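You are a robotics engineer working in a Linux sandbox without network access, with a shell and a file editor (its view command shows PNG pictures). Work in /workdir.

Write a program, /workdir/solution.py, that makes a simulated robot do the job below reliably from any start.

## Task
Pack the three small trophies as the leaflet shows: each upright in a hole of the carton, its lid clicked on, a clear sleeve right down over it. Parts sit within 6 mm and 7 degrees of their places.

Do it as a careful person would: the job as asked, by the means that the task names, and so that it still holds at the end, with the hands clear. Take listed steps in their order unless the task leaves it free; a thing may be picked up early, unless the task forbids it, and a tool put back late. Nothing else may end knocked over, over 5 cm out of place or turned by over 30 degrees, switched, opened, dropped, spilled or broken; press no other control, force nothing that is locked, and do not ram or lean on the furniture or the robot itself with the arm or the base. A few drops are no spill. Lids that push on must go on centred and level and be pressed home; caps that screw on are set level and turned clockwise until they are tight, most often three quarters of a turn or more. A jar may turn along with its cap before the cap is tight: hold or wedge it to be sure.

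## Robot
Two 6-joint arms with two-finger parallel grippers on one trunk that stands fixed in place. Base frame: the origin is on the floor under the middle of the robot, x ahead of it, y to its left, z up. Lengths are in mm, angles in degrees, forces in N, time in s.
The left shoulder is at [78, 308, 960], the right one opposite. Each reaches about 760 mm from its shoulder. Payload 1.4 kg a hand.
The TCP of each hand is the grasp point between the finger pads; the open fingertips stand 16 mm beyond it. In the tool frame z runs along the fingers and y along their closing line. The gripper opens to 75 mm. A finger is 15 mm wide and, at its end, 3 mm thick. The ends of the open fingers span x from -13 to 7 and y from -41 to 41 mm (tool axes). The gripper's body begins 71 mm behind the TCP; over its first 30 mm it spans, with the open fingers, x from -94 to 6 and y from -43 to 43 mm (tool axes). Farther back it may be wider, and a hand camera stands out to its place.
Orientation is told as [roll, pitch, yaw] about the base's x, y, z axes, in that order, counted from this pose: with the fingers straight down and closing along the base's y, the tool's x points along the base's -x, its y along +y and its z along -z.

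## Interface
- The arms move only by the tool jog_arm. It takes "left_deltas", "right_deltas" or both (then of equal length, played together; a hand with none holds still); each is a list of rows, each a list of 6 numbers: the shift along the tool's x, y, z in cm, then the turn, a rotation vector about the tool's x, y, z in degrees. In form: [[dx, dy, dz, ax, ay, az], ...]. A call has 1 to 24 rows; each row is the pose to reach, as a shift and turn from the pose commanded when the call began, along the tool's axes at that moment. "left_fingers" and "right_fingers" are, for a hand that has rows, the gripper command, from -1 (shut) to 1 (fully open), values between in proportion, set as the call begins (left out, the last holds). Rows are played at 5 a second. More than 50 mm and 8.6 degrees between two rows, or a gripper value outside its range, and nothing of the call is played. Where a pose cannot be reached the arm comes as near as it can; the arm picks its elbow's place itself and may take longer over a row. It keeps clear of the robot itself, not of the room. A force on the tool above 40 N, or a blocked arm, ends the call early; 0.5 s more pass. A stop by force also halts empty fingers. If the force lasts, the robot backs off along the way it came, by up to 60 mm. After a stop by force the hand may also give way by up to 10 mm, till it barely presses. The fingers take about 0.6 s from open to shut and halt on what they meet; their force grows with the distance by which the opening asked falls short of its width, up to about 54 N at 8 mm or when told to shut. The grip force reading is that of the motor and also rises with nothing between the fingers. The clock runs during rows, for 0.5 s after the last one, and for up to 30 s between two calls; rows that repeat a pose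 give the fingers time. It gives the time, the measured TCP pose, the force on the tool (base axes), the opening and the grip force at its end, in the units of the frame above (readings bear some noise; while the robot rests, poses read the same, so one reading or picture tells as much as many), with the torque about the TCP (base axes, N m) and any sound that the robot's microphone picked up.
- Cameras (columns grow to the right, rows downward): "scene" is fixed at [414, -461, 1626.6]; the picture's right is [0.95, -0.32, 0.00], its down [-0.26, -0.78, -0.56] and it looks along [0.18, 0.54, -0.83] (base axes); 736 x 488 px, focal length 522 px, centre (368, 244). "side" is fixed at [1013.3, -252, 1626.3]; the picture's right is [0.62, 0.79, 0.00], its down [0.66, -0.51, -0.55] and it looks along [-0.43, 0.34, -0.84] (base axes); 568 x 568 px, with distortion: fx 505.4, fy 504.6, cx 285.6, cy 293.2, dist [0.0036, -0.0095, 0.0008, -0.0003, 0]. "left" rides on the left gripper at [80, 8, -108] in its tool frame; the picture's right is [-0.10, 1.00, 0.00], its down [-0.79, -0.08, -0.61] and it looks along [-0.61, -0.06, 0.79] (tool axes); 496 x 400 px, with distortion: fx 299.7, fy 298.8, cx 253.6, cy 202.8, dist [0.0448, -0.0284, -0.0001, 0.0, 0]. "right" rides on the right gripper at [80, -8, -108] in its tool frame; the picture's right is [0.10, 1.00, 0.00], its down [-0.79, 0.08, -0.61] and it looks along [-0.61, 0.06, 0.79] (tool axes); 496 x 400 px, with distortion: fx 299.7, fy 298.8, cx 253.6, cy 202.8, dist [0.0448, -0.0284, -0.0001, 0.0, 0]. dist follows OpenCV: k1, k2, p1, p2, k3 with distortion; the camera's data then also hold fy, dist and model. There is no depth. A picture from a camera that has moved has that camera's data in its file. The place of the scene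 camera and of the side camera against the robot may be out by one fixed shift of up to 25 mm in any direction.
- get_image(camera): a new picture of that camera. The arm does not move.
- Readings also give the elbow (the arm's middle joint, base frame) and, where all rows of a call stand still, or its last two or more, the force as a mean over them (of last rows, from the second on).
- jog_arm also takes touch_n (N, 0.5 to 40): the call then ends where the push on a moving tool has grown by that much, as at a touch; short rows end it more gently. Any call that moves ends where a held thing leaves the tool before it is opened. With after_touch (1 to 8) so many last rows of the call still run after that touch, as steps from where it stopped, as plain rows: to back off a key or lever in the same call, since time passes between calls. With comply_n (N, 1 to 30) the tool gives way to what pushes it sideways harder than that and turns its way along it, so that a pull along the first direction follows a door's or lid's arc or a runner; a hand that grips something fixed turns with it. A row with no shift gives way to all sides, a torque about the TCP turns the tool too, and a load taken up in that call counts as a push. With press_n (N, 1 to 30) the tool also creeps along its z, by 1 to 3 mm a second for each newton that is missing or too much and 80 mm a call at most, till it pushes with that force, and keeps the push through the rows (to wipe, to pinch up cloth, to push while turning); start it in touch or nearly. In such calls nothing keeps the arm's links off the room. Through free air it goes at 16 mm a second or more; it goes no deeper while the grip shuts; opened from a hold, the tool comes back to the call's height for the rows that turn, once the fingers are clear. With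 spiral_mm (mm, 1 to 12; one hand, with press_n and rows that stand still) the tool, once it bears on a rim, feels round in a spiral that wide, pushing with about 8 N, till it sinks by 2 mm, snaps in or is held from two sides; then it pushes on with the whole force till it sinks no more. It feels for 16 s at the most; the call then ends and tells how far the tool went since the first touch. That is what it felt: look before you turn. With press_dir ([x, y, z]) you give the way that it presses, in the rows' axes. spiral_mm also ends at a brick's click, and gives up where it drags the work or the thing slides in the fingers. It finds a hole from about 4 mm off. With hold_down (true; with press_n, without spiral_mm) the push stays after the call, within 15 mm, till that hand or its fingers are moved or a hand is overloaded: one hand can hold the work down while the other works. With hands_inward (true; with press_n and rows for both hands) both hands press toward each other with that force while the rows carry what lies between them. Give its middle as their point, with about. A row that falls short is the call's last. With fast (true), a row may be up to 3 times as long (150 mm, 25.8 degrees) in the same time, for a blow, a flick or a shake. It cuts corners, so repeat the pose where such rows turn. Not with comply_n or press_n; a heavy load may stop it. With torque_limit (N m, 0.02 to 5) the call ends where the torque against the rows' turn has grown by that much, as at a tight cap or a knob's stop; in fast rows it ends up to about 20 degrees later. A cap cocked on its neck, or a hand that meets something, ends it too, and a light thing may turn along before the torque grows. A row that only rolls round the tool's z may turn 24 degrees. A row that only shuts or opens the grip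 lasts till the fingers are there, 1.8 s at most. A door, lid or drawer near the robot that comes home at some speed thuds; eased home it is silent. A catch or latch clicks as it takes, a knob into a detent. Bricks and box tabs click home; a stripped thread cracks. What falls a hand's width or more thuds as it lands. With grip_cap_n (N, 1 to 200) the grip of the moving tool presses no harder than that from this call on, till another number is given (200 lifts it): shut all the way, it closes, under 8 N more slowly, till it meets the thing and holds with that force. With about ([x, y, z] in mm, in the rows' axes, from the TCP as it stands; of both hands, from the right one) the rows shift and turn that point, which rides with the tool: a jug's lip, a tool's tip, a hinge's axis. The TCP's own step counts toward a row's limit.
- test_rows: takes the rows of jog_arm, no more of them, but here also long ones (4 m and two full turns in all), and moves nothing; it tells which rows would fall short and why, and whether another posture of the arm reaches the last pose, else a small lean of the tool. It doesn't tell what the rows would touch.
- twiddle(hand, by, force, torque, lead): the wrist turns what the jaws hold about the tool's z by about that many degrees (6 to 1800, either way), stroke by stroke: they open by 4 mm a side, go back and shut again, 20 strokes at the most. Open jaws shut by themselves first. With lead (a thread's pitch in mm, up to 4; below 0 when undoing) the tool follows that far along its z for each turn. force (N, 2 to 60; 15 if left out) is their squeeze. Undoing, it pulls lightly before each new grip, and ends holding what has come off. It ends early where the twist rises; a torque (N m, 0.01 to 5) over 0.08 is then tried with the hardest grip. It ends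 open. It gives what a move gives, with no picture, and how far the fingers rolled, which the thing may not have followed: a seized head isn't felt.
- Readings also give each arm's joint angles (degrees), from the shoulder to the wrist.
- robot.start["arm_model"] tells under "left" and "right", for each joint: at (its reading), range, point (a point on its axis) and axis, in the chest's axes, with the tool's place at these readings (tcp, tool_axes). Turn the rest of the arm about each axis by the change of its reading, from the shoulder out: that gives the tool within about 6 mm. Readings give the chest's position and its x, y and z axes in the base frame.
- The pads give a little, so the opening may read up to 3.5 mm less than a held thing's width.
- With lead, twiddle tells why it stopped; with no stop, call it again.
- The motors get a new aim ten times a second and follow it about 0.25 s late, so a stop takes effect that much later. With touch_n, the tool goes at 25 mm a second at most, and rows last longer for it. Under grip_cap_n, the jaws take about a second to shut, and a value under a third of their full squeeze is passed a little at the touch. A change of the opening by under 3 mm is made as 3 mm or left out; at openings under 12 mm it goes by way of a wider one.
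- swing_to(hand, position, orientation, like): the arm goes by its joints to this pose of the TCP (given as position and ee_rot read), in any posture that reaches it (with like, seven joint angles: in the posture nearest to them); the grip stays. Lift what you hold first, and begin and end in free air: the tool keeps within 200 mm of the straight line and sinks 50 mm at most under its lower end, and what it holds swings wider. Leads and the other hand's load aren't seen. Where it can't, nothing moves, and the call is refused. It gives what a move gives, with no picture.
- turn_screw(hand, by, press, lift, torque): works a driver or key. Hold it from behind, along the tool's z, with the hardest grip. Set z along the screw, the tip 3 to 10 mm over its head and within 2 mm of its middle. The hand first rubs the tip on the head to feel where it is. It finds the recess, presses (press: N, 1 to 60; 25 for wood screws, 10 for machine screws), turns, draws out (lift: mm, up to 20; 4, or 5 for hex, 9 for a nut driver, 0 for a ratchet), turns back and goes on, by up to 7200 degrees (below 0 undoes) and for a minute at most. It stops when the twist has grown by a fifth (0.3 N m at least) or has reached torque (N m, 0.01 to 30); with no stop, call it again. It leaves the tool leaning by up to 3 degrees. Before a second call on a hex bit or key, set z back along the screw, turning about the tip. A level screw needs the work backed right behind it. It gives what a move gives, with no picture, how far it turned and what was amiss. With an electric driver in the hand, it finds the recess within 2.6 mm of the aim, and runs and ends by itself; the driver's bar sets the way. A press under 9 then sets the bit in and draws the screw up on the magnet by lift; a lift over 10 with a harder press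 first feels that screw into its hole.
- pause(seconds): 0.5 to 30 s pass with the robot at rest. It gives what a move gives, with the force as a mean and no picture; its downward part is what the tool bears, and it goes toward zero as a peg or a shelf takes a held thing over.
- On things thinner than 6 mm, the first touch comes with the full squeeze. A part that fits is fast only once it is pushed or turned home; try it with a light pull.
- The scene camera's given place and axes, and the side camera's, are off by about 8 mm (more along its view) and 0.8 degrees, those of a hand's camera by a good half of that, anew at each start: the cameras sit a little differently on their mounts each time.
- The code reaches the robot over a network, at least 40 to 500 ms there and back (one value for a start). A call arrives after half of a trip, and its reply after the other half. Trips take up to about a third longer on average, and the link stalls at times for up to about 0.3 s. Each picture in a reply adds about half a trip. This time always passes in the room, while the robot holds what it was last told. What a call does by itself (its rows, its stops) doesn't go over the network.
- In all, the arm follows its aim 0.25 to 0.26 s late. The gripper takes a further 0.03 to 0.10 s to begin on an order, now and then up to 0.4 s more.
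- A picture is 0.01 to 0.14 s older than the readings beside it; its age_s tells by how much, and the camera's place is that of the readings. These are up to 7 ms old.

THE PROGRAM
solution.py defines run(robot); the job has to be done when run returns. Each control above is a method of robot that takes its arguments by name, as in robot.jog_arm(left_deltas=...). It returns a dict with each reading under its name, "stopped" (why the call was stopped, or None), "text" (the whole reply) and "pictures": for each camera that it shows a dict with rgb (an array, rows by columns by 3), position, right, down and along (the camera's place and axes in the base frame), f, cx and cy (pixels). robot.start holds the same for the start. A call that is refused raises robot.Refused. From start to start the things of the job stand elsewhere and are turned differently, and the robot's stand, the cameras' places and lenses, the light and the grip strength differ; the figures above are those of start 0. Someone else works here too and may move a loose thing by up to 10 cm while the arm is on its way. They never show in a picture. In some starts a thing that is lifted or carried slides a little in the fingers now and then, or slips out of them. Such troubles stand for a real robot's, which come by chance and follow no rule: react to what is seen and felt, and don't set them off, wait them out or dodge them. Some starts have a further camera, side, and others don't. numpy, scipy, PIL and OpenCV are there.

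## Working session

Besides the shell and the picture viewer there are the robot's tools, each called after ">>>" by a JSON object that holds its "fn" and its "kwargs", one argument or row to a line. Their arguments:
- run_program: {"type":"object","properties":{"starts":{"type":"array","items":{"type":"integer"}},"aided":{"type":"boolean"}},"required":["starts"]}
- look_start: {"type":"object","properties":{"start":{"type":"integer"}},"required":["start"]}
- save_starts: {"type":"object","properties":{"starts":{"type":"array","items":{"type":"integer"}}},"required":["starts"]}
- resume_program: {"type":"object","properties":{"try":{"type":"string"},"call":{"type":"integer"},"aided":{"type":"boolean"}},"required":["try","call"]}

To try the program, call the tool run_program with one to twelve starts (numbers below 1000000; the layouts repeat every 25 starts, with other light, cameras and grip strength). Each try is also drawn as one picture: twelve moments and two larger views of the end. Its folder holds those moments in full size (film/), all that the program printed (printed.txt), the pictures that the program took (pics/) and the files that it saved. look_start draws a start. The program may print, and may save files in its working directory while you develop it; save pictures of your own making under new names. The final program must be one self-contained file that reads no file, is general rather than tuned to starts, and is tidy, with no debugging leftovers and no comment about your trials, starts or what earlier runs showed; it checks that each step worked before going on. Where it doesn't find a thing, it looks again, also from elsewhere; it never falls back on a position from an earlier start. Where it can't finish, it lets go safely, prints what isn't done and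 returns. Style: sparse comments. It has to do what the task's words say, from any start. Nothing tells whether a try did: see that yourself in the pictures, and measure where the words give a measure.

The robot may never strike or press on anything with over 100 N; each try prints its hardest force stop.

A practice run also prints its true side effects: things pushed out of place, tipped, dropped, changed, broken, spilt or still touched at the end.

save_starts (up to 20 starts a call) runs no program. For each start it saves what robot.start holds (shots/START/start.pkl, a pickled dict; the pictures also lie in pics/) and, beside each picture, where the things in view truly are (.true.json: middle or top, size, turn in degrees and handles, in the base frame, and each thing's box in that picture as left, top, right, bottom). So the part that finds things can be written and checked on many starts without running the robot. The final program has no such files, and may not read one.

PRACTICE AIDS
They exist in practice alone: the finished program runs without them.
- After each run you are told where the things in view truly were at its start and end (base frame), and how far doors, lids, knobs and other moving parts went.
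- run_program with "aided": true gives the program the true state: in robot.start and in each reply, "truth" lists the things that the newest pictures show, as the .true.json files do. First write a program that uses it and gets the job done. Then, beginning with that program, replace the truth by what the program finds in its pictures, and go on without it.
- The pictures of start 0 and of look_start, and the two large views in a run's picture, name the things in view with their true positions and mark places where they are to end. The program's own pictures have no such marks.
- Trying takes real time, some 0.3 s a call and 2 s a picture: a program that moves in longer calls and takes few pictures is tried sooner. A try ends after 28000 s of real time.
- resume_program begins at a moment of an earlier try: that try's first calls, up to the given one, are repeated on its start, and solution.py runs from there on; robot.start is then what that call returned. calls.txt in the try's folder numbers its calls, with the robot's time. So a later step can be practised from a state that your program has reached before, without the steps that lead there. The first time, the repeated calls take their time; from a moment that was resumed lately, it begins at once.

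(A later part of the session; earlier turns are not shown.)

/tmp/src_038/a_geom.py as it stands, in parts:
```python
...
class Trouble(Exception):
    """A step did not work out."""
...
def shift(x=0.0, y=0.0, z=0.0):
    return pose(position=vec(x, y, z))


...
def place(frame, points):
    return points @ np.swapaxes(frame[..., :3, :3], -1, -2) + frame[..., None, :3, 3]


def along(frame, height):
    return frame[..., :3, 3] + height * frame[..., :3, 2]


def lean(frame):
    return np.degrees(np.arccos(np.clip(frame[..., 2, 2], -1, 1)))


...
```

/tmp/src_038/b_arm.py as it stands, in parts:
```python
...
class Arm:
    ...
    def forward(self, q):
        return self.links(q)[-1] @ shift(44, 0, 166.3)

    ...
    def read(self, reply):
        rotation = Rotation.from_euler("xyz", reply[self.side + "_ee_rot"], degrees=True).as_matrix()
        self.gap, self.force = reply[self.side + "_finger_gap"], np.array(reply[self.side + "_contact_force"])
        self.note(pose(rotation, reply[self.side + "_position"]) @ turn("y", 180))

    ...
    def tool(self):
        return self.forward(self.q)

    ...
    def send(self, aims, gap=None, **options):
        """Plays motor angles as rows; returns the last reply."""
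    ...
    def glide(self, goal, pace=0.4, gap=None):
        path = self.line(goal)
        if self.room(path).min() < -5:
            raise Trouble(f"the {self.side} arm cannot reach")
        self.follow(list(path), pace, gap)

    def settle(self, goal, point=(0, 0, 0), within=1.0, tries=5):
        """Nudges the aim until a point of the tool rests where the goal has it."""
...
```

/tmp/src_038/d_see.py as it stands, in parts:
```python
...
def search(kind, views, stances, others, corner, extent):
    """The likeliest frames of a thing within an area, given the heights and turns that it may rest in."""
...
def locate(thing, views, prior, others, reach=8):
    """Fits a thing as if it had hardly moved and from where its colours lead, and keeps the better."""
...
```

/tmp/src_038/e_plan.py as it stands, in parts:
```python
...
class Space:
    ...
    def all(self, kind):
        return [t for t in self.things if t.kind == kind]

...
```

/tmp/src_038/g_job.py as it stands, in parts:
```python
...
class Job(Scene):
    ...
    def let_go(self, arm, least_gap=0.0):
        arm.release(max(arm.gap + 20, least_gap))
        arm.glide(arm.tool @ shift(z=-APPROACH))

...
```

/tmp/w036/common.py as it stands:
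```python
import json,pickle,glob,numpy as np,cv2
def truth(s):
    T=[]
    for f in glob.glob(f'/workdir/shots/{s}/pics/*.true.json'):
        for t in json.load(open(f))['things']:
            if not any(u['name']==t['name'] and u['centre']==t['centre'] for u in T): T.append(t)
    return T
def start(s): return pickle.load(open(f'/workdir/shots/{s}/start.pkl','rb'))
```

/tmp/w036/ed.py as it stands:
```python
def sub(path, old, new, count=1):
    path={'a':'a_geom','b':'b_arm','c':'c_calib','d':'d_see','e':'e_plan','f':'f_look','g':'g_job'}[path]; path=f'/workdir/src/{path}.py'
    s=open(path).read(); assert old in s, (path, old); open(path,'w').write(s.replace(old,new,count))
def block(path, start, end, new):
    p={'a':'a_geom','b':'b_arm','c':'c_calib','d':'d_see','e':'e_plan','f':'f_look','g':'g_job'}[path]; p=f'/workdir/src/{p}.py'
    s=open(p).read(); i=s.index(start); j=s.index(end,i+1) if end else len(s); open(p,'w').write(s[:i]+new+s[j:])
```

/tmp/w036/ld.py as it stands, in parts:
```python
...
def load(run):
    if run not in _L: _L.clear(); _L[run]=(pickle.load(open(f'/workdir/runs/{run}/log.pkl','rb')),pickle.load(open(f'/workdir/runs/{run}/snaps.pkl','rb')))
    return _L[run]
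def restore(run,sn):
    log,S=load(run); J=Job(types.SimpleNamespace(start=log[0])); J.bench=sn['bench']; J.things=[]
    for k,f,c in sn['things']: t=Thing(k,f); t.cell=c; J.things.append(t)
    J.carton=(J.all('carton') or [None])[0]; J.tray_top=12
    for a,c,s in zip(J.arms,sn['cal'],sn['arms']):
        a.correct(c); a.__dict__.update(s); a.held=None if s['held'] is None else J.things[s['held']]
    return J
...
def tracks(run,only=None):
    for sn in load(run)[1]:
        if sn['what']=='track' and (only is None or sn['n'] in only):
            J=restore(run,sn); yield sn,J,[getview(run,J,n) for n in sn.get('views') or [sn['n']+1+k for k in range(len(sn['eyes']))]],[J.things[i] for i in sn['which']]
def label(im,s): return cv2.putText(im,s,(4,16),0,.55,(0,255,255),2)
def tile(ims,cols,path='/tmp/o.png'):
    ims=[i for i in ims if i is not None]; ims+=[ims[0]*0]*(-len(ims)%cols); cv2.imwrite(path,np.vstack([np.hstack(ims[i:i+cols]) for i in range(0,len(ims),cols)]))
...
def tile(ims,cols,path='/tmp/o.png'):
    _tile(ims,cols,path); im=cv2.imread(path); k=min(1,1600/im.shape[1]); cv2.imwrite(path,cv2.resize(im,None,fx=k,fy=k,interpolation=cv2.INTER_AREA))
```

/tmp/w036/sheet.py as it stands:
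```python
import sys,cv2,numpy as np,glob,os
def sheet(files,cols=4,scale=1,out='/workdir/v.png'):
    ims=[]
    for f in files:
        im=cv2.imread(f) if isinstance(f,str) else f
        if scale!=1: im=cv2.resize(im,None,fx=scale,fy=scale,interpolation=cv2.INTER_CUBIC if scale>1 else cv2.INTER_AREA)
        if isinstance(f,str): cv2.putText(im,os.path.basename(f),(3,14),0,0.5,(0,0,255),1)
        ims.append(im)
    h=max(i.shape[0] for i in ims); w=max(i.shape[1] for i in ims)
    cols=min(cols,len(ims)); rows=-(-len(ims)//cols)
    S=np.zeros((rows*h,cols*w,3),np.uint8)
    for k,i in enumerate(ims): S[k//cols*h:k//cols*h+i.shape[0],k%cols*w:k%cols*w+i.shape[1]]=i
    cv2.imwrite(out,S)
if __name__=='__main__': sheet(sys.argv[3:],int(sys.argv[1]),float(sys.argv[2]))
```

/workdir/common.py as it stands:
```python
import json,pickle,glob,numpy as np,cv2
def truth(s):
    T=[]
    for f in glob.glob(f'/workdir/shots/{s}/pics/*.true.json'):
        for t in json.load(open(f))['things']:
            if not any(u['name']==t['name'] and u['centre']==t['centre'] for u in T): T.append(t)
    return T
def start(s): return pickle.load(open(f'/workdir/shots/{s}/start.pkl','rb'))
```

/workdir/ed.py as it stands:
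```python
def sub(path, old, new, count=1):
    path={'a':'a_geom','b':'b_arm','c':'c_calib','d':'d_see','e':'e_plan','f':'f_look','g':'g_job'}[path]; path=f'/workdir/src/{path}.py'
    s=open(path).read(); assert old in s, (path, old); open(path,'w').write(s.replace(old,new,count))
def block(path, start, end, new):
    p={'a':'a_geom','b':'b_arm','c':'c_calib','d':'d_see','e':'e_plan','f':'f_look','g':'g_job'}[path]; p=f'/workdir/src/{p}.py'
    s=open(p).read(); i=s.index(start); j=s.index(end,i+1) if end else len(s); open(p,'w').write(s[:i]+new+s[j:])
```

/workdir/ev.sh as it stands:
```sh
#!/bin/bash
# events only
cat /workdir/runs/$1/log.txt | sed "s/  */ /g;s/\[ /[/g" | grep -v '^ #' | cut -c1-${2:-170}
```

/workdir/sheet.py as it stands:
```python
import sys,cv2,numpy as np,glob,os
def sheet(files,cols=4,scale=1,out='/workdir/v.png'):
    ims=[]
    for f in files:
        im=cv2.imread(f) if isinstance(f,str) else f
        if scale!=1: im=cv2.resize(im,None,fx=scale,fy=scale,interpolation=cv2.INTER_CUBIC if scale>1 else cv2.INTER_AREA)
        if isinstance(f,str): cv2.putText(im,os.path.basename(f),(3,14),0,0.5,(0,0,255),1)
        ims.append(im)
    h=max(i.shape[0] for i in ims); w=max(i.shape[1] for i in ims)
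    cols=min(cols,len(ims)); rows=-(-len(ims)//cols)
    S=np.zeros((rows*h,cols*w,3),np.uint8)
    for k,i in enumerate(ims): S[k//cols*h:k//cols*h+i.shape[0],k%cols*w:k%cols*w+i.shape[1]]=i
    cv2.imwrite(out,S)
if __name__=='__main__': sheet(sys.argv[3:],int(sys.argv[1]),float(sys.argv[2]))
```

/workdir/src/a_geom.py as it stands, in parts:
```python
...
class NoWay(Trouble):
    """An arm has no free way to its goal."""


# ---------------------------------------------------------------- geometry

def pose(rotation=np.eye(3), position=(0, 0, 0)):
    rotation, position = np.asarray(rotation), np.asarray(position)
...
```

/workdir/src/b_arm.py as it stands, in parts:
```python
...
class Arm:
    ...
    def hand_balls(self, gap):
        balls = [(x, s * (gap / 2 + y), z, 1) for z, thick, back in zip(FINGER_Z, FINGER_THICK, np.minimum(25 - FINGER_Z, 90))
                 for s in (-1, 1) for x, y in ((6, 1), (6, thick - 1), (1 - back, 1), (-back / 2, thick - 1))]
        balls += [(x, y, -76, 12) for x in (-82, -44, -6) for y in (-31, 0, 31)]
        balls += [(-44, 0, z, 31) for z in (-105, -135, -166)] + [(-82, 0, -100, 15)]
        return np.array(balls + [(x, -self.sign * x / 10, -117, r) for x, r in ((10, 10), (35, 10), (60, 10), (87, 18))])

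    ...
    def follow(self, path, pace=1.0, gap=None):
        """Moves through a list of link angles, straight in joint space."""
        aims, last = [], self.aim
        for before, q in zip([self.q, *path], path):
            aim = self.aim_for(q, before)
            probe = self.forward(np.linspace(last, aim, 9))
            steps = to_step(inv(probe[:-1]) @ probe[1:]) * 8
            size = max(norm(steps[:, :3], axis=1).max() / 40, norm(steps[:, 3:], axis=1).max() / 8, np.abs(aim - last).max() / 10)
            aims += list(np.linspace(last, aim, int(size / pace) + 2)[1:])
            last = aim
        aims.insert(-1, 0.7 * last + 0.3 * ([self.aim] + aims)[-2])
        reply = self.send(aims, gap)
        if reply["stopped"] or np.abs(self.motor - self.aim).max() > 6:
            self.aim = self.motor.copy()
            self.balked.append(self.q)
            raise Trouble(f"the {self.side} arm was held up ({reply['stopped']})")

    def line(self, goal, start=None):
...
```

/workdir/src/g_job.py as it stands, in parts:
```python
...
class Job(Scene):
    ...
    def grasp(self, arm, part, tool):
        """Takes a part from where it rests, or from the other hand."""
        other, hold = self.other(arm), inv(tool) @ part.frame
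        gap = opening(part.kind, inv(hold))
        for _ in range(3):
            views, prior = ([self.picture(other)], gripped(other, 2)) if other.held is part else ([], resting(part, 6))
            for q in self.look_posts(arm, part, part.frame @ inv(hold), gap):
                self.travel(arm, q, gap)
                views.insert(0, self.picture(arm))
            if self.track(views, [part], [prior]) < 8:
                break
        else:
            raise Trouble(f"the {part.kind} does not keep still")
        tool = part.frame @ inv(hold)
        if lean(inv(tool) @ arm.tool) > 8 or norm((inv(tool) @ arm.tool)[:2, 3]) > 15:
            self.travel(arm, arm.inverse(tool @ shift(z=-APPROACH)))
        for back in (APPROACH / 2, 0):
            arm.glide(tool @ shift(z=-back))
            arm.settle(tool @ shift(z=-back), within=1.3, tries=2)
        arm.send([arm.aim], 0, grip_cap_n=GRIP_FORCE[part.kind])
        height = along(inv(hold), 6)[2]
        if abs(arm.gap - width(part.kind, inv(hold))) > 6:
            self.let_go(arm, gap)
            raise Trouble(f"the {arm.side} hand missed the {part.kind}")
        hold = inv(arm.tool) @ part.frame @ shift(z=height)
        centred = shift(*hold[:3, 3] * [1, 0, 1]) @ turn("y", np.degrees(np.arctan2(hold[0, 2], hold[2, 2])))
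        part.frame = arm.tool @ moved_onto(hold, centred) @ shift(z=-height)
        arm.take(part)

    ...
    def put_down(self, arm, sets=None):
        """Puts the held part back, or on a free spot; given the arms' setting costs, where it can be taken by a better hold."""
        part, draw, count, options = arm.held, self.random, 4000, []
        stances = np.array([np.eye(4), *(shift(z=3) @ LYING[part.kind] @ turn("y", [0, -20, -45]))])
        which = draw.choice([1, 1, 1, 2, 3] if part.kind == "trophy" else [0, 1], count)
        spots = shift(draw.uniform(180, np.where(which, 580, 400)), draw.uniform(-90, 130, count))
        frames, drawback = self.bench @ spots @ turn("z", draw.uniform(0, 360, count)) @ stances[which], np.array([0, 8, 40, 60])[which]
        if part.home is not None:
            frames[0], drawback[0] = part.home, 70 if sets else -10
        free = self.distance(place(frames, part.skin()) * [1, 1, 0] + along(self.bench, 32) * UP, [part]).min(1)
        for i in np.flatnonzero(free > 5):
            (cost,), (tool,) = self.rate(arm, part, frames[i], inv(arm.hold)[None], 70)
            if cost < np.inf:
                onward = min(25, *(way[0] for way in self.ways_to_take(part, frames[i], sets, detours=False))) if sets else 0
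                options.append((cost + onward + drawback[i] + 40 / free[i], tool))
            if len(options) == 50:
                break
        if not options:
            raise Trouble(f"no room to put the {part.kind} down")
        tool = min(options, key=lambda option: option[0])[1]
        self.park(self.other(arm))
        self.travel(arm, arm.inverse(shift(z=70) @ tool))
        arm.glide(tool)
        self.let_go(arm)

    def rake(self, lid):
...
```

```bash
cd /workdir && cat > t.py <<'EOF'
exec(open('ld.py').read())
run='038_start23'; log,S=load(run)
last=None
for i in range(480,960):
    if 'truth' in log[i]:
        T=[(t['name'][-6:],t['centre'],t['tilt']) for t in log[i]['truth'] if t['name'][-6:] in ('sleeve','trophy') and t['centre'][1]>80]
        if T and T!=last and len(T)>=2: print(i,T); last=T
EOF
OMP_NUM_THREADS=1 python3 t.py | sed 's/\.0//g' | cut -c1-200 | head -30; ./ev.sh 038_start23 150 | awk '/advance sleeve #8[2-9]/{f=1} f' | grep -v '^ \(crate\|cal\|trophy[0-9]\|lid[0-9]\|seated\|carton\|sleeve2\)' | head -48;  ./ev.sh 038_start15 150 | awk '/DROP sleeve/{f=1} f' | grep -v '^ \(crate\|cal\|trophy[0-9]\|lid[0-9]\|seated\|carton\)' | head -30
```

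```text
480 [('trophy', [431, 128, 818], 0), ('sleeve', [429, 123, 1021], 1)]
481 [('trophy', [428, 131, 818], 4), ('sleeve', [425, 129, 852], 16)]
488 [('trophy', [429, 131, 818], 3), ('sleeve', [427, 128, 853], 14)]
490 [('trophy', [428, 131, 818], 4), ('sleeve', [425, 130, 852], 15)]
642 [('trophy', [428, 131, 818], 4), ('sleeve', [425, 130, 852], 15), ('sleeve', [430, 125, 1020], 1)]
648 [('trophy', [428, 131, 818], 4), ('sleeve', [425, 130, 852], 15), ('sleeve', [425, 127, 1019], 1)]
649 [('trophy', [428, 131, 818], 4), ('sleeve', [425, 130, 852], 15), ('sleeve', [425, 130, 1021], 1)]
654 [('trophy', [428, 131, 818], 4), ('sleeve', [425, 130, 852], 15), ('sleeve', [424, 128, 1021], 0)]
690 [('trophy', [428, 131, 818], 4), ('sleeve', [425, 130, 852], 15), ('sleeve', [572, 110, 892], 0)]
691 [('trophy', [428, 131, 818], 4), ('sleeve', [425, 130, 852], 15), ('sleeve', [573, 110, 821], 0)]
692 [('trophy', [428, 131, 818], 4), ('sleeve', [425, 130, 852], 15), ('sleeve', [573, 110, 819], 0)]
693 [('trophy', [428, 131, 818], 4), ('sleeve', [425, 130, 852], 15), ('sleeve', [572, 108, 819], 0)]
809 [('trophy', [428, 131, 818], 4), ('sleeve', [425, 130, 852], 15), ('sleeve', [571, 108, 820], 0)]
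810 [('trophy', [428, 131, 818], 4), ('sleeve', [425, 130, 852], 15), ('sleeve', [567, 110, 838], 1)]
811 [('trophy', [426, 131, 818], 5), ('sleeve', [422, 130, 852], 17), ('sleeve', [435, 120, 1016], 2)]
812 [('trophy', [426, 131, 818], 5), ('sleeve', [423, 130, 852], 16), ('sleeve', [435, 120, 1016], 2)]
817 [('trophy', [428, 131, 818], 4), ('sleeve', [425, 130, 852], 15), ('sleeve', [434, 121, 1017], 1)]
860 [('trophy', [428, 131, 818], 4), ('sleeve', [426, 129, 852], 14), ('sleeve', [436, 122, 1014], 2)]
861 [('trophy', [429, 131, 818], 3), ('sleeve', [426, 129, 852], 14), ('sleeve', [436, 122, 1014], 2)]
862 [('trophy', [429, 131, 818], 3), ('sleeve', [426, 129, 852], 13), ('sleeve', [436, 122, 1014], 2)]
866 [('trophy', [428, 131, 818], 3), ('sleeve', [426, 129, 852], 13), ('sleeve', [423, 128, 1022], 1)]
867 [('trophy', [428, 131, 818], 3), ('sleeve', [426, 129, 852], 13), ('sleeve', [423, 127, 1023], 0)]
872 [('trophy', [428, 131, 818], 3), ('sleeve', [426, 129, 852], 13), ('sleeve', [425, 128, 1024], 0)]
873 [('trophy', [431, 127, 818], 1), ('sleeve', [429, 123, 850], 11), ('sleeve', [441, 112, 1009], 9)]
874 [('trophy', [431, 128, 818], 1), ('sleeve', [428, 123, 850], 11), ('sleeve', [442, 112, 1009], 9)]
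876 [('trophy', [430, 128, 818], 1), ('sleeve', [428, 124, 850], 11), ('sleeve', [441, 112, 1009], 10)]
877 [('trophy', [429, 129, 818], 2), ('sleeve', [426, 125, 851], 12), ('sleeve', [440, 113, 1009], 11)]
879 [('trophy', [428, 129, 818], 2), ('sleeve', [425, 126, 851], 12), ('sleeve', [439, 113, 1009], 11)]
880 [('trophy', [428, 130, 818], 3), ('sleeve', [425, 126, 851], 12), ('sleeve', [438, 113, 1009], 11)]
881 [('trophy', [421, 132, 818], 9), ('sleeve', [414, 131, 853], 21), ('sleeve', [421, 120, 1006], 21)]
== advance sleeve #859 t=1822.7
== set_in left cell 0 q [23.79 8.05 118.89 13.54 84.17 -7.28]
 track#865 sleeve [438.9 125.2 932. ] ax[-0.03 -0.01 1. ] m0.52 n175 e4.8 moved [-1.2 3.1 -16.3] 0.9deg 0.5s
 track#865 carton [436.6 43.9 739.2] ax[-0. -0. 1.] m0.39 n103 e1.8 moved [-1.5 0.6 -0. ] 0.2deg 0.5s
 track#865 lid0 [424.6 132.3 886.1] ax[0.01 0.01 1. ] m0.17 n169 e0.1 moved [0.5 1.8 -1.2] 0.2deg 0.5s
 track#871 sleeve [424.5 129.4 941.3] ax[0. -0. 1.] m0.45 n167 e3.9 moved [-0.7 -0.1 -0.1] 0.4deg 0.5s
 track#871 carton [437. 43.9 738.9] ax[-0.01 -0. 1. ] m0.39 n105 e1.8 moved [0.3 0. -0.2] 0.2deg 0.5s
 track#871 lid0 [425.8 133.2 885.5] ax[0. 0.01 1. ] m0.22 n176 e0.8 moved [1.2 0.9 -0.6] 0.3deg 0.5s
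Trying again: the left arm was held up (None).
== survey (True,) {}
 sleeve [485. 91.8 925.5] ax[-0.2 0.12 0.97] m0.45 n167 e3.9
 sleeve [365.1 -342.1 766.1] ax[1. 0.1 -0.01] m0.30 n239 e2.3
== survey (True,) {}
 sleeve [485. 91.8 925.5] ax[-0.2 0.12 0.97] m0.45 n167 e3.9
== survey (True,) {}
 sleeve [485. 91.8 925.5] ax[-0.2 0.12 0.97] m0.45 n167 e3.9
 sleeve [226.3 -31.7 746.6] ax[0.02 -0. 1. ] m0.61 n82 e4.2
== advance sleeve #917 t=1983.3
== set_in left cell 0 q [28.85 5.69 117.9 17.3 103.39 16.22]
Trying again: the left arm was held up (None).
== survey (True,) {}
 sleeve [370.8 164.4 893.1] ax[0.2 -0.13 0.97] m0.45 n167 e3.9
 sleeve [226.3 -31.7 746.6] ax[0.02 -0. 1. ] m0.61 n82 e4.2
== survey (True,) {}
 sleeve [370.8 164.4 893.1] ax[0.2 -0.13 0.97] m0.45 n167 e3.9
 sleeve [388.3 508.8 744.1] ax[0. -0. 1.] m0.28 n64 e1.0
== survey (True,) {}
 sleeve [370.8 164.4 893.1] ax[0.2 -0.13 0.97] m0.45 n167 e3.9
 sleeve [294.2 -108.1 777.9] ax[0.11 -0.99 -0.01] m0.26 n94 e1.0
== advance sleeve #959 t=2110.4
== set_in left cell 1 q [27.86 18. 101.97 25.11 67.23 -28.6 ]
 track#965 sleeve [435.1 51.1 940.8] ax[0. -0.01 1. ] m0.11 n150 e-0.5 moved [0. 0. 0.] 0.0deg 0.5s
 track#965 carton [435.3 50.1 739.2] ax[-0. -0. 1.] m0.57 n166 e4.5 moved [0. 0. 0.] 0.0deg 0.5s
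 track#965 lid1 [434.6 49.2 887.9] ax[-0. 0. 1.] m0.41 n170 e3.3 moved [0. 0. 0.] 0.0deg 0.5s
Trying again: the sleeve is not where it was.
== survey (True,) {}
 sleeve [435.5 51.7 944. ] ax[0.01 -0.02 1. ] m0.11 n150 e-0.5
== survey (True,) {}
 sleeve [435.5 51.7 944. ] ax[0.01 -0.02 1. ] m0.11 n150 e-0.5
== survey (True,) {}
 sleeve [435.5 51.7 944. ] ax[0.01 -0.02 1. ] m0.11 n150 e-0.5
== advance sleeve #1008 t=2272.1
== set_in left cell 0 q [17.95 9.09 112.73 25.33 64.43 -34.37]
 track#1014 sleeve [426.6 131.6 941.5] ax[-0. -0.02 1. ] m0.13 n142 e-0.2 moved [0. 0. 0.] 0.0deg 0.5s
 track#1014 carton [435.2 50.1 738.7] ax[-0.01 -0.01 1. ] m0.54 n152 e4.0 moved [0. 0. 0.] 0.0deg 0.5s
 track#1014 lid0 [422. 138.4 885.7] ax[0. 0.01 1. ] m0.07 n169 e-1.2 moved [0. 0. 0.] 0.0deg 0.5s
Trying again: the sleeve is not where it was.
== survey (True,) {}
== DROP sleeve [633.2 -19.6 957.1] ax[-0.09 -0.04 1. ] m0.46 n135 e3.6
 track#748 sleeve [634.7 -17.9 957.6] ax[-0.09 -0.04 1. ] m0.55 n148 e4.9 moved [1.5 1.2 -0.2] 0.3deg 0.4s
 track#748 carton [566.1 -20.7 747. ] ax[-0. -0. 1.] m0.61 n118 e4.2 moved [-0.1 -0.7 0.1] 0.2deg 0.4s
 track#748 lid0 [563.5 58.4 894.5] ax[-0. -0. 1.] m0.48 n182 e4.3 moved [0.7 -2.6 -0.4] 0.1deg 0.4s
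 track#755 sleeve [564. 59.5 952.8] ax[-0. 0. 1.] m0.69 n130 e6.2 moved [0.5 -0.2 0. ] 0.3deg 0.4s
 track#755 carton [565.5 -20.5 747.4] ax[-0.01 0. 1. ] m0.55 n118 e3.5 moved [-0.6 0.2 0.4] 0.1deg 0.4s
 track#755 lid0 [562.9 58.9 894.6] ax[-0. -0. 1.] m0.47 n180 e4.1 moved [-0.6 0.6 0.1] 0.0deg 0.4s
 track#760 sleeve [560.7 56.6 864.2] ax[0. 0.01 1. ] m0.60 n149 e5.5 moved [0.4 -0.2 0.2] 0.2deg 0.3s
 track#760 carton [565.5 -21.2 747.4] ax[-0.01 0. 1. ] m0.50 n113 e2.9 moved [0. -0.7 -0. ] 0.1deg 0.3s
 creep (98, 80) True [0.6 -0.3 79.6] #776
 track#781 sleeve [561.9 56.8 787.6] ax[-0. 0.01 1. ] m0.56 n209 e5.9 moved [0. 0. 0.] 0.0deg 0.3s
 track#781 carton [565.5 -21.2 747.4] ax[-0.01 0. 1. ] m0.32 n64 e0.8 moved [0. 0. 0.] 0.0deg 0.3s
Trying again: the carton is not where it was.
== survey (False,) {}
 sleeve [559.3 56.1 945.4] ax[0. 0.01 1. ] m0.56 n209 e5.9
 sleeve2 [569.7 -100.6 772.5] ax[-0.01 0. 1. ] m0.45 n125 e3.3
 sleeve [494.9 154.3 785.9] ax[1. -0. -0.01] m0.35 n224 e2.9
== survey (True,) {}
 sleeve [559.3 56.1 945.4] ax[0. 0.01 1. ] m0.56 n209 e5.9
 sleeve2 [570.4 -100.3 772.4] ax[-0.01 0. 1. ] m0.44 n122 e3.2
== survey (True,) {}
 sleeve [559.3 56.1 945.4] ax[0. 0.01 1. ] m0.56 n209 e5.9
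 sleeve2 [570.7 -102. 772.1] ax[-0. -0. 1.] m0.41 n155 e3.2
== advance sleeve #817 t=1510.5
== set_in right cell 0 q [37.93 38.93 90.54 -14.36 99.04 4.25]
 track#823 sleeve [558.8 59.1 943.8] ax[0.02 0.01 1. ] m0.68 n131 e6.1 moved [-0.6 0.5 -0. ] 0.3deg 0.5s
 track#823 carton [565.6 -21.1 747.4] ax[-0. -0. 1.] m0.70 n145 e5.8 moved [0.2 -1.1 0.7] 0.3deg 0.5s
 track#823 lid0 [564.3 59.7 894.3] ax[-0. -0.01 1. ] m0.55 n180 e5.3 moved [1.2 0.2 0.3] 0.2deg 0.5s
 track#833 sleeve [562.4 58.7 867.5] ax[0. -0. 1.] m0.59 n175 e5.9 moved [0.3 0.9 0.3] 0.3deg 0.3s
 track#833 carton [566.3 -20.9 747.4] ax[-0.01 -0. 1. ] m0.62 n149 e4.8 moved [0.7 0.2 0. ] 0.2deg 0.3s
```

```bash
cd /workdir && cat > tst.py <<'EOF'
import re,glob,sys,numpy as np,collections
D=collections.defaultdict(list)
for f in sorted(sum([glob.glob(f'runs/{a}*/log.txt') for a in sys.argv[1:]],[])):
    run=f.split('/')[1]
    if run in('038_start23','038_start76'): continue
    G=collections.OrderedDict(); stage=None
    for l in open(f):
        m=re.match(r'== (grasp|set_in)',l)
        if m: stage=m[1]
        m=re.match(r'\s+track#(\d+) ([a-z]+)(\d?) \[(.*?)\] ax.* m(\S+) n(\d+) e(\S+) moved',l)
        if m: G.setdefault(int(m[1]),[]).append((stage,m[2],m[3],float(m[4].split()[2]),float(m[5]),int(m[6]),float(m[7])))
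    for n,g in G.items():
        st=g[0][0]
        if st=='set_in':
            h=g[0][3]-g[1][3]; st='after' if g[0][2] else ('hover' if h>{'trophy':44,'lid':164,'sleeve':170}[g[0][1]] else 'mid' if g[0][1]=='sleeve' and h>80 else 'low')
        for t in g: D[g[0][1],st,t[1]].append((t[5],t[6],t[4],run,n))
for k in sorted(D):
    v=D[k]; print(*k,len(v),'n',np.percentile([x[0] for x in v],[0,5,50]).round(),'e',np.percentile([x[1] for x in v],[5,50]).round(1),' '.join(f'{x[3][1:3]}.{x[3][9:]}#{x[4]}:n{x[0]}e{x[1]}' for x in sorted(v,key=lambda x:x[1])[:6] if x[1]<1.5))
EOF
python3 tst.py 036 037 038
```

```text
lid after lid 62 n [224. 246. 263.] e [4.1 5.6] 
lid after trophy 62 n [31. 49. 66.] e [2.4 3.7] 37.80#367:n31e1.4
lid grasp lid 77 n [106. 114. 175.] e [2.4 4.9] 37.87#301:n172e-1.9 37.42#313:n181e-1.1 36.219#328:n183e-1.0 38.15#607:n182e1.0
lid hover lid 65 n [132. 144. 164.] e [3.2 4.8] 36.204#312:n156e1.3
lid hover trophy 65 n [109. 151. 166.] e [4.4 5.7] 
lid low lid 62 n [137. 144. 160.] e [3.4 4.6] 
lid low trophy 62 n [ 80. 117. 132.] e [3.7 4.5] 
sleeve after carton 53 n [ 68.  80. 119.] e [2.8 4. ] 
sleeve after sleeve 53 n [157. 163. 218.] e [3.2 4.6] 
sleeve grasp sleeve 58 n [ 96. 104. 164.] e [2.7 3.6] 
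sleeve hover carton 68 n [ 99. 118. 156.] e [3.4 5. ] 
sleeve hover lid 68 n [ 82. 117. 177.] e [2.4 4.2] 36.209#513:n174e0.7
sleeve hover sleeve 68 n [ 76. 100. 125.] e [2.9 4.4] 
sleeve low carton 66 n [ 64.  88. 134.] e [2.3 3.9] 38.15#781:n64e0.8
sleeve low sleeve 66 n [157. 169. 204.] e [3.  4.5] 
sleeve mid carton 69 n [ 97. 115. 161.] e [3.1 4.9] 
sleeve mid sleeve 69 n [115. 137. 167.] e [3.6 4.6] 
trophy after carton 67 n [128. 158. 240.] e [4.6 6.1] 
trophy after trophy 67 n [ 51.  83. 142.] e [3.4 5.9] 
trophy grasp trophy 141 n [ 48.  82. 139.] e [1.  3.6] 36.209#290:n139e-1.1 37.97#63:n48e0.6 36.219#190:n86e0.7 36.205#111:n86e0.8 36.219#161:n86e0.9 36.213#158:n152e1.0
trophy hover carton 70 n [119. 166. 256.] e [3.7 5.2] 
trophy hover trophy 70 n [ 85. 109. 154.] e [4.  5.2] 
trophy low carton 71 n [115. 162. 247.] e [4.2 5.6] 
trophy low trophy 71 n [ 58.  84. 132.] e [3.3 4.9] 
```

```bash
cd /workdir && grep "grip_cap_n': 200" runs/038_start1/log.txt | sed 's/  */ /g' | sed "s/{.*} p/p/" | cut -c1-90; ./ev.sh 038_start15 130 | awk '/DROP lid/{f=1} /advance sleeve/{f=0} f' | grep '^==\|Trying\|^ lid \[' | grep -v "advance\|survey"; ./ev.sh 038_start6 130 | awk '/DROP lid/{f=1} /advance sleeve/{f=0} f' | grep '^==\|Trying\|^ lid \[' | grep -v "advance\|survey"; cat > t.py <<'EOF'
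exec(open('ld.py').read())
run='038_start1'; log,S=load(run)
print([t for t in log[0]['truth'] if t['name']=='small lid'][0])
for i in (414,420,421,422,423):
    print(i,[t for t in log[i].get('truth',[]) if t['name']=='small lid' and t['centre'][2]<850])
import re
M=[]
for f in glob.glob('runs/03[678]*/log.txt'):
    L=open(f).read().split('\n')
    for i,l in enumerate(L):
        if 'grip_cap_n' in l and '# settle' in L[i-1]: M.append(norm(np.array(re.search(r'-> \[(.*)\]',L[i-1])[1].split(),float)))
print(np.sort(M)[-12:],len(M))
EOF
OMP_NUM_THREADS=1 python3 t.py | cut -c1-250
```

```text
 #219 t=428.8 l 1 p [511.7, 87.4, 800.3] F [-0.3, 0.1, 0.0] gap 12.0 55.6 
 #257 t=527.0 l 1 p [649.2, 211.1, 801.6] F [-2.6, 0.1, 0.7] gap 12.3 55.0 
 #308 t=603.6 l 1 p [584.2, 146.7, 794.1] F [1.6, -1.5, -0.5] gap 12.3 54.8 
 #383 t=748.0 l 1 p [520.1, 93.0, 827.4] F [-4.0, 0.0, 18.6] gap 0.0 42.0 
 #421 t=846.4 l 1 p [494.0, 122.1, 775.9] F [2.6, -2.0, -0.3] gap 39.6 54.6 {'stops so far
 #458 t=936.8 l 1 p [491.7, 123.4, 777.0] F [1.8, -1.2, -0.8] gap 39.6 54.4 {'stops so far
 #496 t=1025.4 l 1 p [492.1, 123.5, 774.3] F [3.9, -0.9, 1.1] gap 39.6 52.7 {'stops so far
 #534 t=1113.0 l 1 p [495.0, 122.6, 776.2] F [1.7, -0.7, -0.4] gap 39.6 49.1 {'stops so fa
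 #572 t=1200.9 l 1 p [493.4, 123.6, 774.8] F [-0.8, 0.1, 0.5] gap 39.6 53.1 {'stops so far
== DROP lid [648.4 -173.6 855.1] ax[-0.07 -0.01 1. ] m0.55 n171 e5.1
Trying again: a lid slipped from the right hand.
 lid [551.2 -209.9 752.5] ax[-0. 0. 1.] m0.64 n279 e8.1
 lid [731.5 -220.7 751.2] ax[-0. 0. 1.] m0.57 n363 e7.8
 lid [646.4 -157.3 752.2] ax[-0. 0. 1.] m0.29 n389 e2.6
 lid [551.8 -210.7 751.9] ax[0. 0. 1.] m0.50 n352 e6.3
 lid [731.4 -221. 751.3] ax[-0. 0. 1.] m0.56 n172 e5.2
 lid [640.7 -161.7 765.2] ax[0.85 0.07 -0.52] m0.46 n159 e3.8
== grasp right lid [551.8 -210.7 751.9] ax[0. 0. 1.] m0.50 n352 e6.3 h38 tilt 36 q [15.37 43.13 93.49 14.81 112.89 35.52]
== set_in right cell 2 q [21.48 39.25 67. 37.85 90.99 1.14]
== grasp right lid [731.4 -221. 751.3] ax[-0. 0. 1.] m0.56 n172 e5.2 h37 tilt 54 q [9.3 69.77 53.78 3.43 102.37 9.15]
== set_in right cell 0 q [35.64 42.58 71.23 12.67 90.13 -0.08]
Trying again: no lid can be reached.
 lid [642.8 -159.4 759.7] ax[-0. 0. 1.] m0.33 n219 e2.5
 lid [645.7 -152.9 753. ] ax[-0. 0. 1.] m0.33 n227 e2.6
 lid [640.4 -162.1 765.9] ax[0.76 0.38 -0.52] m0.28 n270 e2.0
Trying again: no lid can be reached.
 lid [642.6 -158.9 763.8] ax[0.82 -0.31 -0.48] m0.40 n339 e4.3
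Trying again: no lid can be reached.
 lid [649.4 -152. 749.7] ax[-0. 0. 1.] m0.30 n264 e2.2
 lid [643.3 -155.7 751.8] ax[-0. 0.01 1. ] m0.36 n294 e3.5
== grasp right lid [643.3 -155.7 751.8] ax[-0. 0.01 1. ] m0.36 n294 e3.5 h37 tilt 48 q [10.94 54.47 80.08 -0.94 76.36 -13.3 ]
== set_in right cell 1 q [29.13 36.96 76.11 18.85 91.15 0.34]
== DROP lid [627.2 -182.6 881.8] ax[-0.13 0.12 0.98] m0.62 n165 e5.9
Trying again: a lid slipped from the right hand.
 lid [752.2 -197.8 747. ] ax[0. 0. 1.] m0.61 n287 e7.7
 lid [632. -200.4 747.1] ax[-0. -0. 1.] m0.51 n215 e5.1
== grasp right lid [632. -200.4 747.1] ax[-0. -0. 1.] m0.51 n215 e5.1 h37 tilt 48 q [11.89 50.63 89.31 -7.35 98.7 7.93]
== set_in right cell 1 q [30.02 35.37 80.6 16.3 91.77 1.59]
== grasp right lid [752.2 -197.8 747. ] ax[0. 0. 1.] m0.61 n287 e7.7 h37 tilt 54 q [9.24 78.28 37.56 10.28 94.13 2.99]
== set_in right cell 0 q [36.46 41.79 73.67 10.94 90.8 0.59]
{'name': 'small lid', 'centre': [519.0, 93.0, 766.0], 'size': [48.0, 48.0, 38.0], 'yaw': -49.0, 'tilt': 0, 'foot_top_z': [747.0, 785.0]}
414 [{'name': 'small lid', 'centre': [499.0, 126.0, 763.0], 'size': [48.0, 48.0, 38.0], 'yaw': 42.0, 'tilt': 108, 'foot_top_z': [726.0, 801.0]}]
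420 [{'name': 'small lid', 'centre': [499.0, 126.0, 763.0], 'size': [48.0, 48.0, 38.0], 'yaw': 42.0, 'tilt': 108, 'foot_top_z': [726.0, 801.0]}]
421 [{'name': 'small lid', 'centre': [499.0, 126.0, 763.0], 'size': [48.0, 48.0, 38.0], 'yaw': 42.0, 'tilt': 108, 'foot_top_z': [726.0, 801.0]}]
422 [{'name': 'small lid', 'centre': [499.0, 126.0, 763.0], 'size': [48.0, 48.0, 38.0], 'yaw': 41.0, 'tilt': 108, 'foot_top_z': [726.0, 801.0]}]
423 [{'name': 'small lid', 'centre': [499.0, 126.0, 763.0], 'size': [48.0, 48.0, 38.0], 'yaw': 41.0, 'tilt': 108, 'foot_top_z': [726.0, 801.0]}]
[ 3.22  3.38  3.47  3.48  3.54  3.71  3.79  3.8   3.81  4.14  4.75 61.38] 160
```

```bash
cd /workdir && cat > t.py <<'EOF'
exec(open('ld.py').read())
ims=[]
for s in (1,10,15,20,21):
    run=f'038_start{s}'; log,S=load(run); last=None
    for i,r in enumerate(log):
        T=[(t['centre'],t['tilt'],t['yaw']) for t in r.get('truth',[]) if t['name']=='small lid' and t['centre'][2]<790 and t['tilt']>6]
        if T and (last is None or abs(T[0][1]-last[0][1])>2): print(s,i,T); last=T
    sn=[x for x in S if x['what']=='advance'][-1]; J=restore(run,sn)
    print('  bench z',J.bench[2,3].round(1),[(place(inv(J.bench),t.middle).round(),(inv(J.bench)@t.frame)[:3,2].round(2),lean(t.frame).round()) for t in J.all('lid') if t.cell is None], 'carton',(inv(J.bench)@J.carton.frame)[:3,3].round())
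    f=sorted(glob.glob(f'runs/{run}/film/*'))[-1 if s!=15 else 8]; ims.append(label(cv2.resize(cv2.imread(f),(736,488))[100:460,130:650].copy(),str(s)))
tile(ims,3)
EOF
OMP_NUM_THREADS=1 python3 t.py | cut -c1-250
```

```text
1 222 [([497.0, 131.0, 764.0], 107, 50.0)]
  bench z 739.9 [(array([[ 452., -138.,   22.]]), array([ 0.94,  0.05, -0.33]), np.float64(109.0))] carton [291. -87.   4.]
10 264 [([498.0, -14.0, 749.0], 122, -145.0)]
  bench z 732.5 [(array([[282.,  63.,  14.]]), array([ 0.76, -0.4 , -0.51]), np.float64(121.0))] carton [296. -12.  -0.]
15 313 [([645.0, -159.0, 772.0], 31, -83.0)]
15 612 [([645.0, -154.0, 778.0], 21, -78.0)]
  bench z 748.8 [] carton [293.  -9.  -2.]
20 273 [([612.0, -253.0, 759.0], 122, -100.0)]
  bench z 743.7 [(array([[439.,  68.,  11.]]), array([-0.04, -0.85, -0.53]), np.float64(122.0))] carton [312. -54.  -3.]
21 278 [([799.0, -112.0, 762.0], 122, -104.0)]
  bench z 745.8 [(array([[451., 147.,  15.]]), array([ 0.48,  0.72, -0.51]), np.float64(120.0))] carton [296. -67.   0.]
```

View /tmp/o.png

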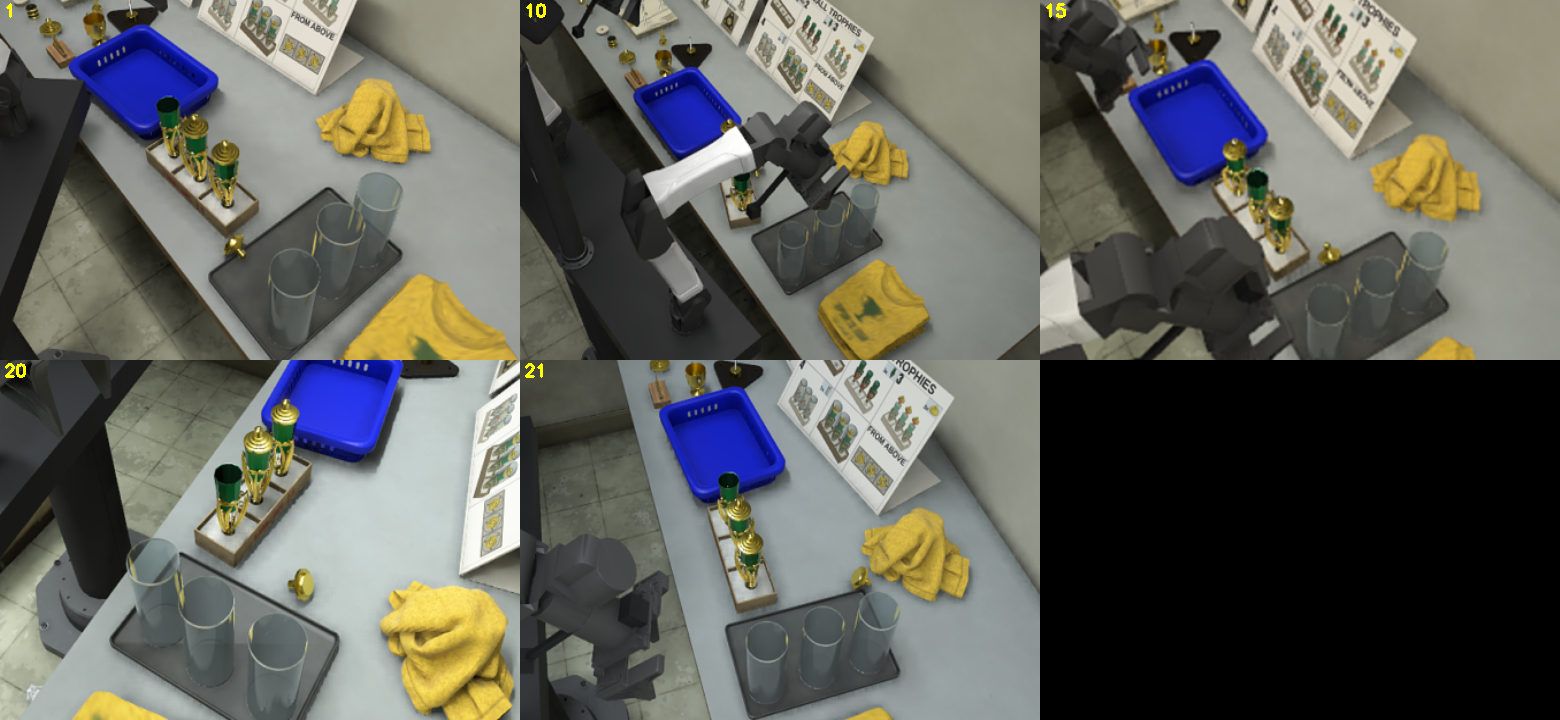

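```bash
cd /workdir && cat fake.py fdrop.py fk.sh
```

```text
# offline planning test on saved starts: kinematic robot, truth instead of pictures
exec(open('ld.py').read())
import common, traceback
class Fake:
    class Refused(Exception): pass
    def __init__(s,n):
        s.start=dict(common.start(n)); s.start['truth']=common.truth(n); s.last=s.start; s.st=dict(s.start); s.t=0
    def jog_arm(s,**k):
        for a in s.job.arms:
            if a.side+'_deltas' in k:
                R=np.array(k[a.side+'_deltas'])*[10,10,10,1,1,1]; F=from_step(np.vstack([np.zeros(6),R])); d=to_step(inv(F[:-1])@F[1:])
                if norm(d[:,:3],axis=1).max()>50 or norm(d[:,3:],axis=1).max()>8.6: raise s.Refused('row too long')
                T=a.forward(a.aim)@F[-1]@turn('y',180); s.t+=len(R)*.2+.8
                s.st[a.side+'_position']=T[:3,3]; s.st[a.side+'_ee_rot']=Rotation.from_matrix(T[:3,:3]).as_euler('xyz',degrees=True)
                if a.side+'_fingers' in k:
                    g=(k[a.side+'_fingers']+1)*37.5
                    if g==0:
                        p=along(a.tool,6); t=min([t for t in s.job.things if t.kind in SHAPES],key=lambda t:t.distance(p[None])[0]); g=2*np.interp(place(inv(t.frame),p)[0,2],*np.reshape(SHAPES[t.kind],(-1,2)).T)
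                    s.st[a.side+'_finger_gap']=g
        return dict(s.st,text='',stopped=None,heard='snap')
class FJ(Job):
    def picture(s,arm):
        T=arm.forward(arm.motor)@arm.nominal_mount; p=dict(s.robot.start['pictures'][arm.side],right=T[:3,0],down=T[:3,1],along=T[:3,2],position=T[:3,3])
        s.last_view[arm]=View(p,arm,s.other(arm)); return s.last_view[arm]
    def explore(s):
        for a in s.arms: a.correct(np.r_[s.random.normal(0,[1.3,.7,.7,2,2,2]),np.zeros(12)]); a.read(s.robot.start); a.aim=a.motor.copy()
        for a in s.arms: s.park(a)
        for a in s.arms:
            for q in np.c_[SWEEP_TURNS[a.side],SWEEP]: s.travel(a,q,OPEN)
            s.park(a); s.picture(a)
        s.rb=s.robot; s.d=np.zeros(3); sync(s); s.bench=s.crate.frame; s.out=[str([len(s.all(k)) for k in PARTS]).replace('[3, 3, 3]','')]
    def survey(s,widely=False):
        for a in s.arms:
            if not a.held: s.park(a)
        s.tray_top=12; return True
    def track(s,*a): return 0
    def grasp(s,arm,part,tool):
        h=inv(part.frame)@tool; s.out.append(f'{part.kind[0]}{arm.side[0].upper()}{"^" if at_top(part.kind,h) else "_"}{(180-lean(h))*np.sign(-h[2,0]):.0f}'); super().grasp(arm,part,tool)
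    def set_in(s,arm,cell,tool):
        c=s.clearance(arm,arm.inverse(tool)[None],opening(arm.held.kind,inv(arm.hold)),(None,None),[arm.held],True)[0]; s.out[-1]+=f'>{cell}'+(f'(c{c:.0f})' if c<4 else ''); super().set_in(arm,cell,tool)
        w=s.other(arm); d=norm((w.tool@w.mount-tool)[:3,3])
        if d>330: s.out[-1]+=f'(w{d:.0f})'
    def viewpoint(s,*a,**k):
        q=super().viewpoint(*a,**k)
        if q is None: s.out.append('NOVIEW')
        return q
    def route(s,arm,goal,gap=None,margin=22.):
        try: return super().route(arm,goal,gap,margin)
        except NoWay:
            if margin<10: s.out.append(f'[{arm.q.round()}->{goal.round()} {s.clearance(arm,np.array([arm.q,goal]),gap)} {s.clearance(arm,np.array([arm.q,goal]),gap,alone=True)}]')
            raise
    def put_down(s,arm,*k): s.out.append('PUT'); super().put_down(arm,*k); s.out[-1]+=str([round(lean(t.frame)) for t in s.all('trophy')])
MOST_TROUBLES=2; Arm.FRICTION_LAG=Arm.LAG_UNDER_LOAD=np.zeros(6)
if __name__=='__main__':
  for n in eval(sys.argv[1]):
    if len({t['name'] for t in common.truth(n)}&set(KIND))<5: continue
    rb=Fake(n); J=rb.job=FJ(rb); J.random=np.random.default_rng(n); t0=time.time(); J.out=[]; print=lambda *a:J.out.append('!'+a[0][14:])
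    try: J.pack()
    except Trouble as e: J.out.append('FAIL '+str(e))
    except Exception: traceback.print_exc()
    sys.stdout.write(f'{n} {" ".join(J.out)} {rb.t:.0f}s {time.time()-t0:.0f}\n'); sys.stdout.flush()
# planning test: last part of a kind lies somewhere at random
__name__='x'
exec(open('fake.py').read())
kind=sys.argv[1]; P=print; print=lambda *a:J.out.append('!'+a[0][14:])
for n in eval(sys.argv[2]):
    if len({t['name'] for t in common.truth(n)}&set(KIND))<5: continue
    rb=Fake(n); J=rb.job=FJ(rb); R=J.random=np.random.default_rng(n); J.out=[]; J.explore(); J.explore=lambda:0; J.tray_top=12
    if any(len(J.all(k))<3 for k in PARTS): continue
    for k in PARTS[:PARTS.index(kind)+1]:
        for c,t in zip([0,2,1],J.all(k)):
            if k==kind and c==1: last=t; break
            t.frame=J.seat(k,c); t.cell=c
    while 1:
        p=R.uniform([160,-130,0],[650,180,0]); p[2]=3*(p[0]>450)
        last.frame=J.bench@shift(*p)@turn('z',R.uniform(0,360))@LYING[kind]; S=place(last.frame,last.skin())
        if min(t.distance(S).min() for t in J.things if t is not last)>1: break
    oc=J.open_cells; J.open_cells=lambda k:oc(k) if k==kind else []; t0=time.time()
    try: J.pack()
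    except Trouble as e: J.out.append('FAIL')
    P(n,p.round(),round(heading((inv(J.bench)@last.frame)[:3,2])) if last.cell is None else '',*J.out,f'{time.time()-t0:.0f}s')
#!/bin/bash
cd /workdir; export OMP_NUM_THREADS=1 OPENBLAS_NUM_THREADS=1; python3 fake.py "range($1,$2,2)" > /tmp/o1 & python3 fake.py "range($1+1,$2,2)" > /tmp/o2; wait; cat /tmp/o1 /tmp/o2 | sort -n > /tmp/fk.txt; grep -E '!|PUT|NOVIEW|FAIL|s[LR]_' /tmp/fk.txt | sed 's/  */ /g'; echo total $(wc -l < /tmp/fk.txt) doubles $(grep -o 'tR_' /tmp/fk.txt | wc -l)
```

```bash
cd /workdir && cat > x.py <<'EOF'
from ed import *
sub('b',"for x, y in ((6, 1), (6, thick - 1), (1 - back, 1), (-back / 2, thick - 1))]","for x in (6, -back / 2, 1 - back) for y in (1, thick - 1)]")
sub('b','''        if reply["stopped"] or np.abs(self.motor - self.aim).max() > 6:
            self.aim = self.motor.copy()
            self.balked.append(self.q)
            raise Trouble(f"the {self.side} arm was held up ({reply['stopped']})")
''','''        if reply["stopped"] or self.strained(20):
            self.give_way()

    def strained(self, most):
        return norm((self.forward(self.aim) - self.forward(self.motor))[:3, 3]) > most or np.abs(self.aim - self.motor).max() > 6

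    def give_way(self):
        """Takes the aim back to where the arm is held up, so that it leans on nothing."""
        self.balked.append(self.q)
        self.send(list(np.linspace(self.aim, self.motor, 2 + int(np.abs(self.aim - self.motor).sum() / 3))[1:]))
        raise HeldUp(f"the {self.side} arm was held up")
''')
sub('a','''    """An arm has no free way to its goal."""
''','''    """An arm has no free way to its goal."""


class HeldUp(Trouble):
    """An arm met something on its way."""
''')
sub('g','''            arm.settle(tool @ shift(z=-back), within=1.3, tries=2)
''','''            arm.settle(tool @ shift(z=-back), within=1.3, tries=2)
            if norm(along(tool, -back) - arm.tool[:3, 3]) > 8:
                arm.give_way()
''')
sub('g','''        arm.glide(tool)
        self.let_go(arm)
''','''        with contextlib.suppress(HeldUp):
            for height in (20, 0):
                arm.glide(shift(z=height) @ tool)
        self.let_go(arm)
''')
EOF
PYTHONPATH=. python3 x.py; cat > t.py <<'EOF'
exec(open('ld.py').read())
for run,ns in (('038_start76',None),('038_start23',[816])):
  for sn,J,V,T in tracks(run,ns or range(417,600)):
    arm=[a for a in J.arms if a.held][0]; t=T[0]; e,p,s=sn['priors'][0]; out=[]
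    for k in (1,4,6):
        t0=time.time(); locate(t,V,(e,p,np.array(s)*[k,1,k,1,k*.6,1]),J.things); out.append(f'x{k} e{t.evidence:.1f} {(t.frame-e)[:3,3].round()} {lean(t.frame):.0f}')
    R=[]
    for dz in (-32,-22,-12,0,12):
        e2=e@shift(z=dz); locate(t,V,(e2,p,s),J.things); R.append(round(t.evidence,1))
    print(sn['n'],*out,np.array(R))
EOF
OMP_NUM_THREADS=1 python3 t.py | sed 's/  */ /g'
```

```text
417 x1 e-0.0 [-4. 1. -3.] 2 x4 e4.7 [ -6. 1. -28.] 2 x6 e0.1 [-5. 1. -5.] 2 [ 4.7 4.7 4.6 -0.1 -0.6]
439 x1 e0.5 [-3. 1. 1.] 2 x4 e5.2 [ -5. 1. -28.] 2 x6 e5.3 [ -5. 1. -28.] 2 [5.4 5.2 5.3 0.5 0.2]
461 x1 e0.4 [-4. 2. -4.] 2 x4 e1.0 [ -6. 1. -40.] 2 x6 e0.9 [ -6. 1. -40.] 2 [ 2.7 5.8 2.3 -0.4 0.5]
483 x1 e0.6 [-4. 1. -5.] 2 x4 e2.3 [ -6. 1. -32.] 3 x6 e2.2 [ -6. 1. -32.] 3 [ 5.2 5.1 1.6 0.6 -0.2]
505 x1 e0.3 [-5. 1. -5.] 3 x4 e1.9 [ -6. 1. -32.] 2 x6 e1.9 [ -6. 1. -32.] 2 [ 4.6 4.8 1.5 0.3 -0.1]
527 x1 e0.8 [-4. 0. 0.] 2 x4 e3.6 [ -6. 0. -28.] 3 x6 e3.7 [ -6. 1. -28.] 3 [3.4 3.5 3.8 0.8 0. ]
549 x1 e0.4 [-3. 0. -0.] 2 x4 e4.8 [ -6. 1. -28.] 2 x6 e4.8 [ -6. 1. -28.] 2 [ 4.9 4.9 4.8 0.4 -0.6]
816 x1 e1.0 [-3. -0. -7.] 1 x4 e5.9 [ -1. 2. -17.] 2 x6 e5.8 [ -1. 2. -17.] 2 [-0. 5.7 5.8 0.8 -0.8]
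```

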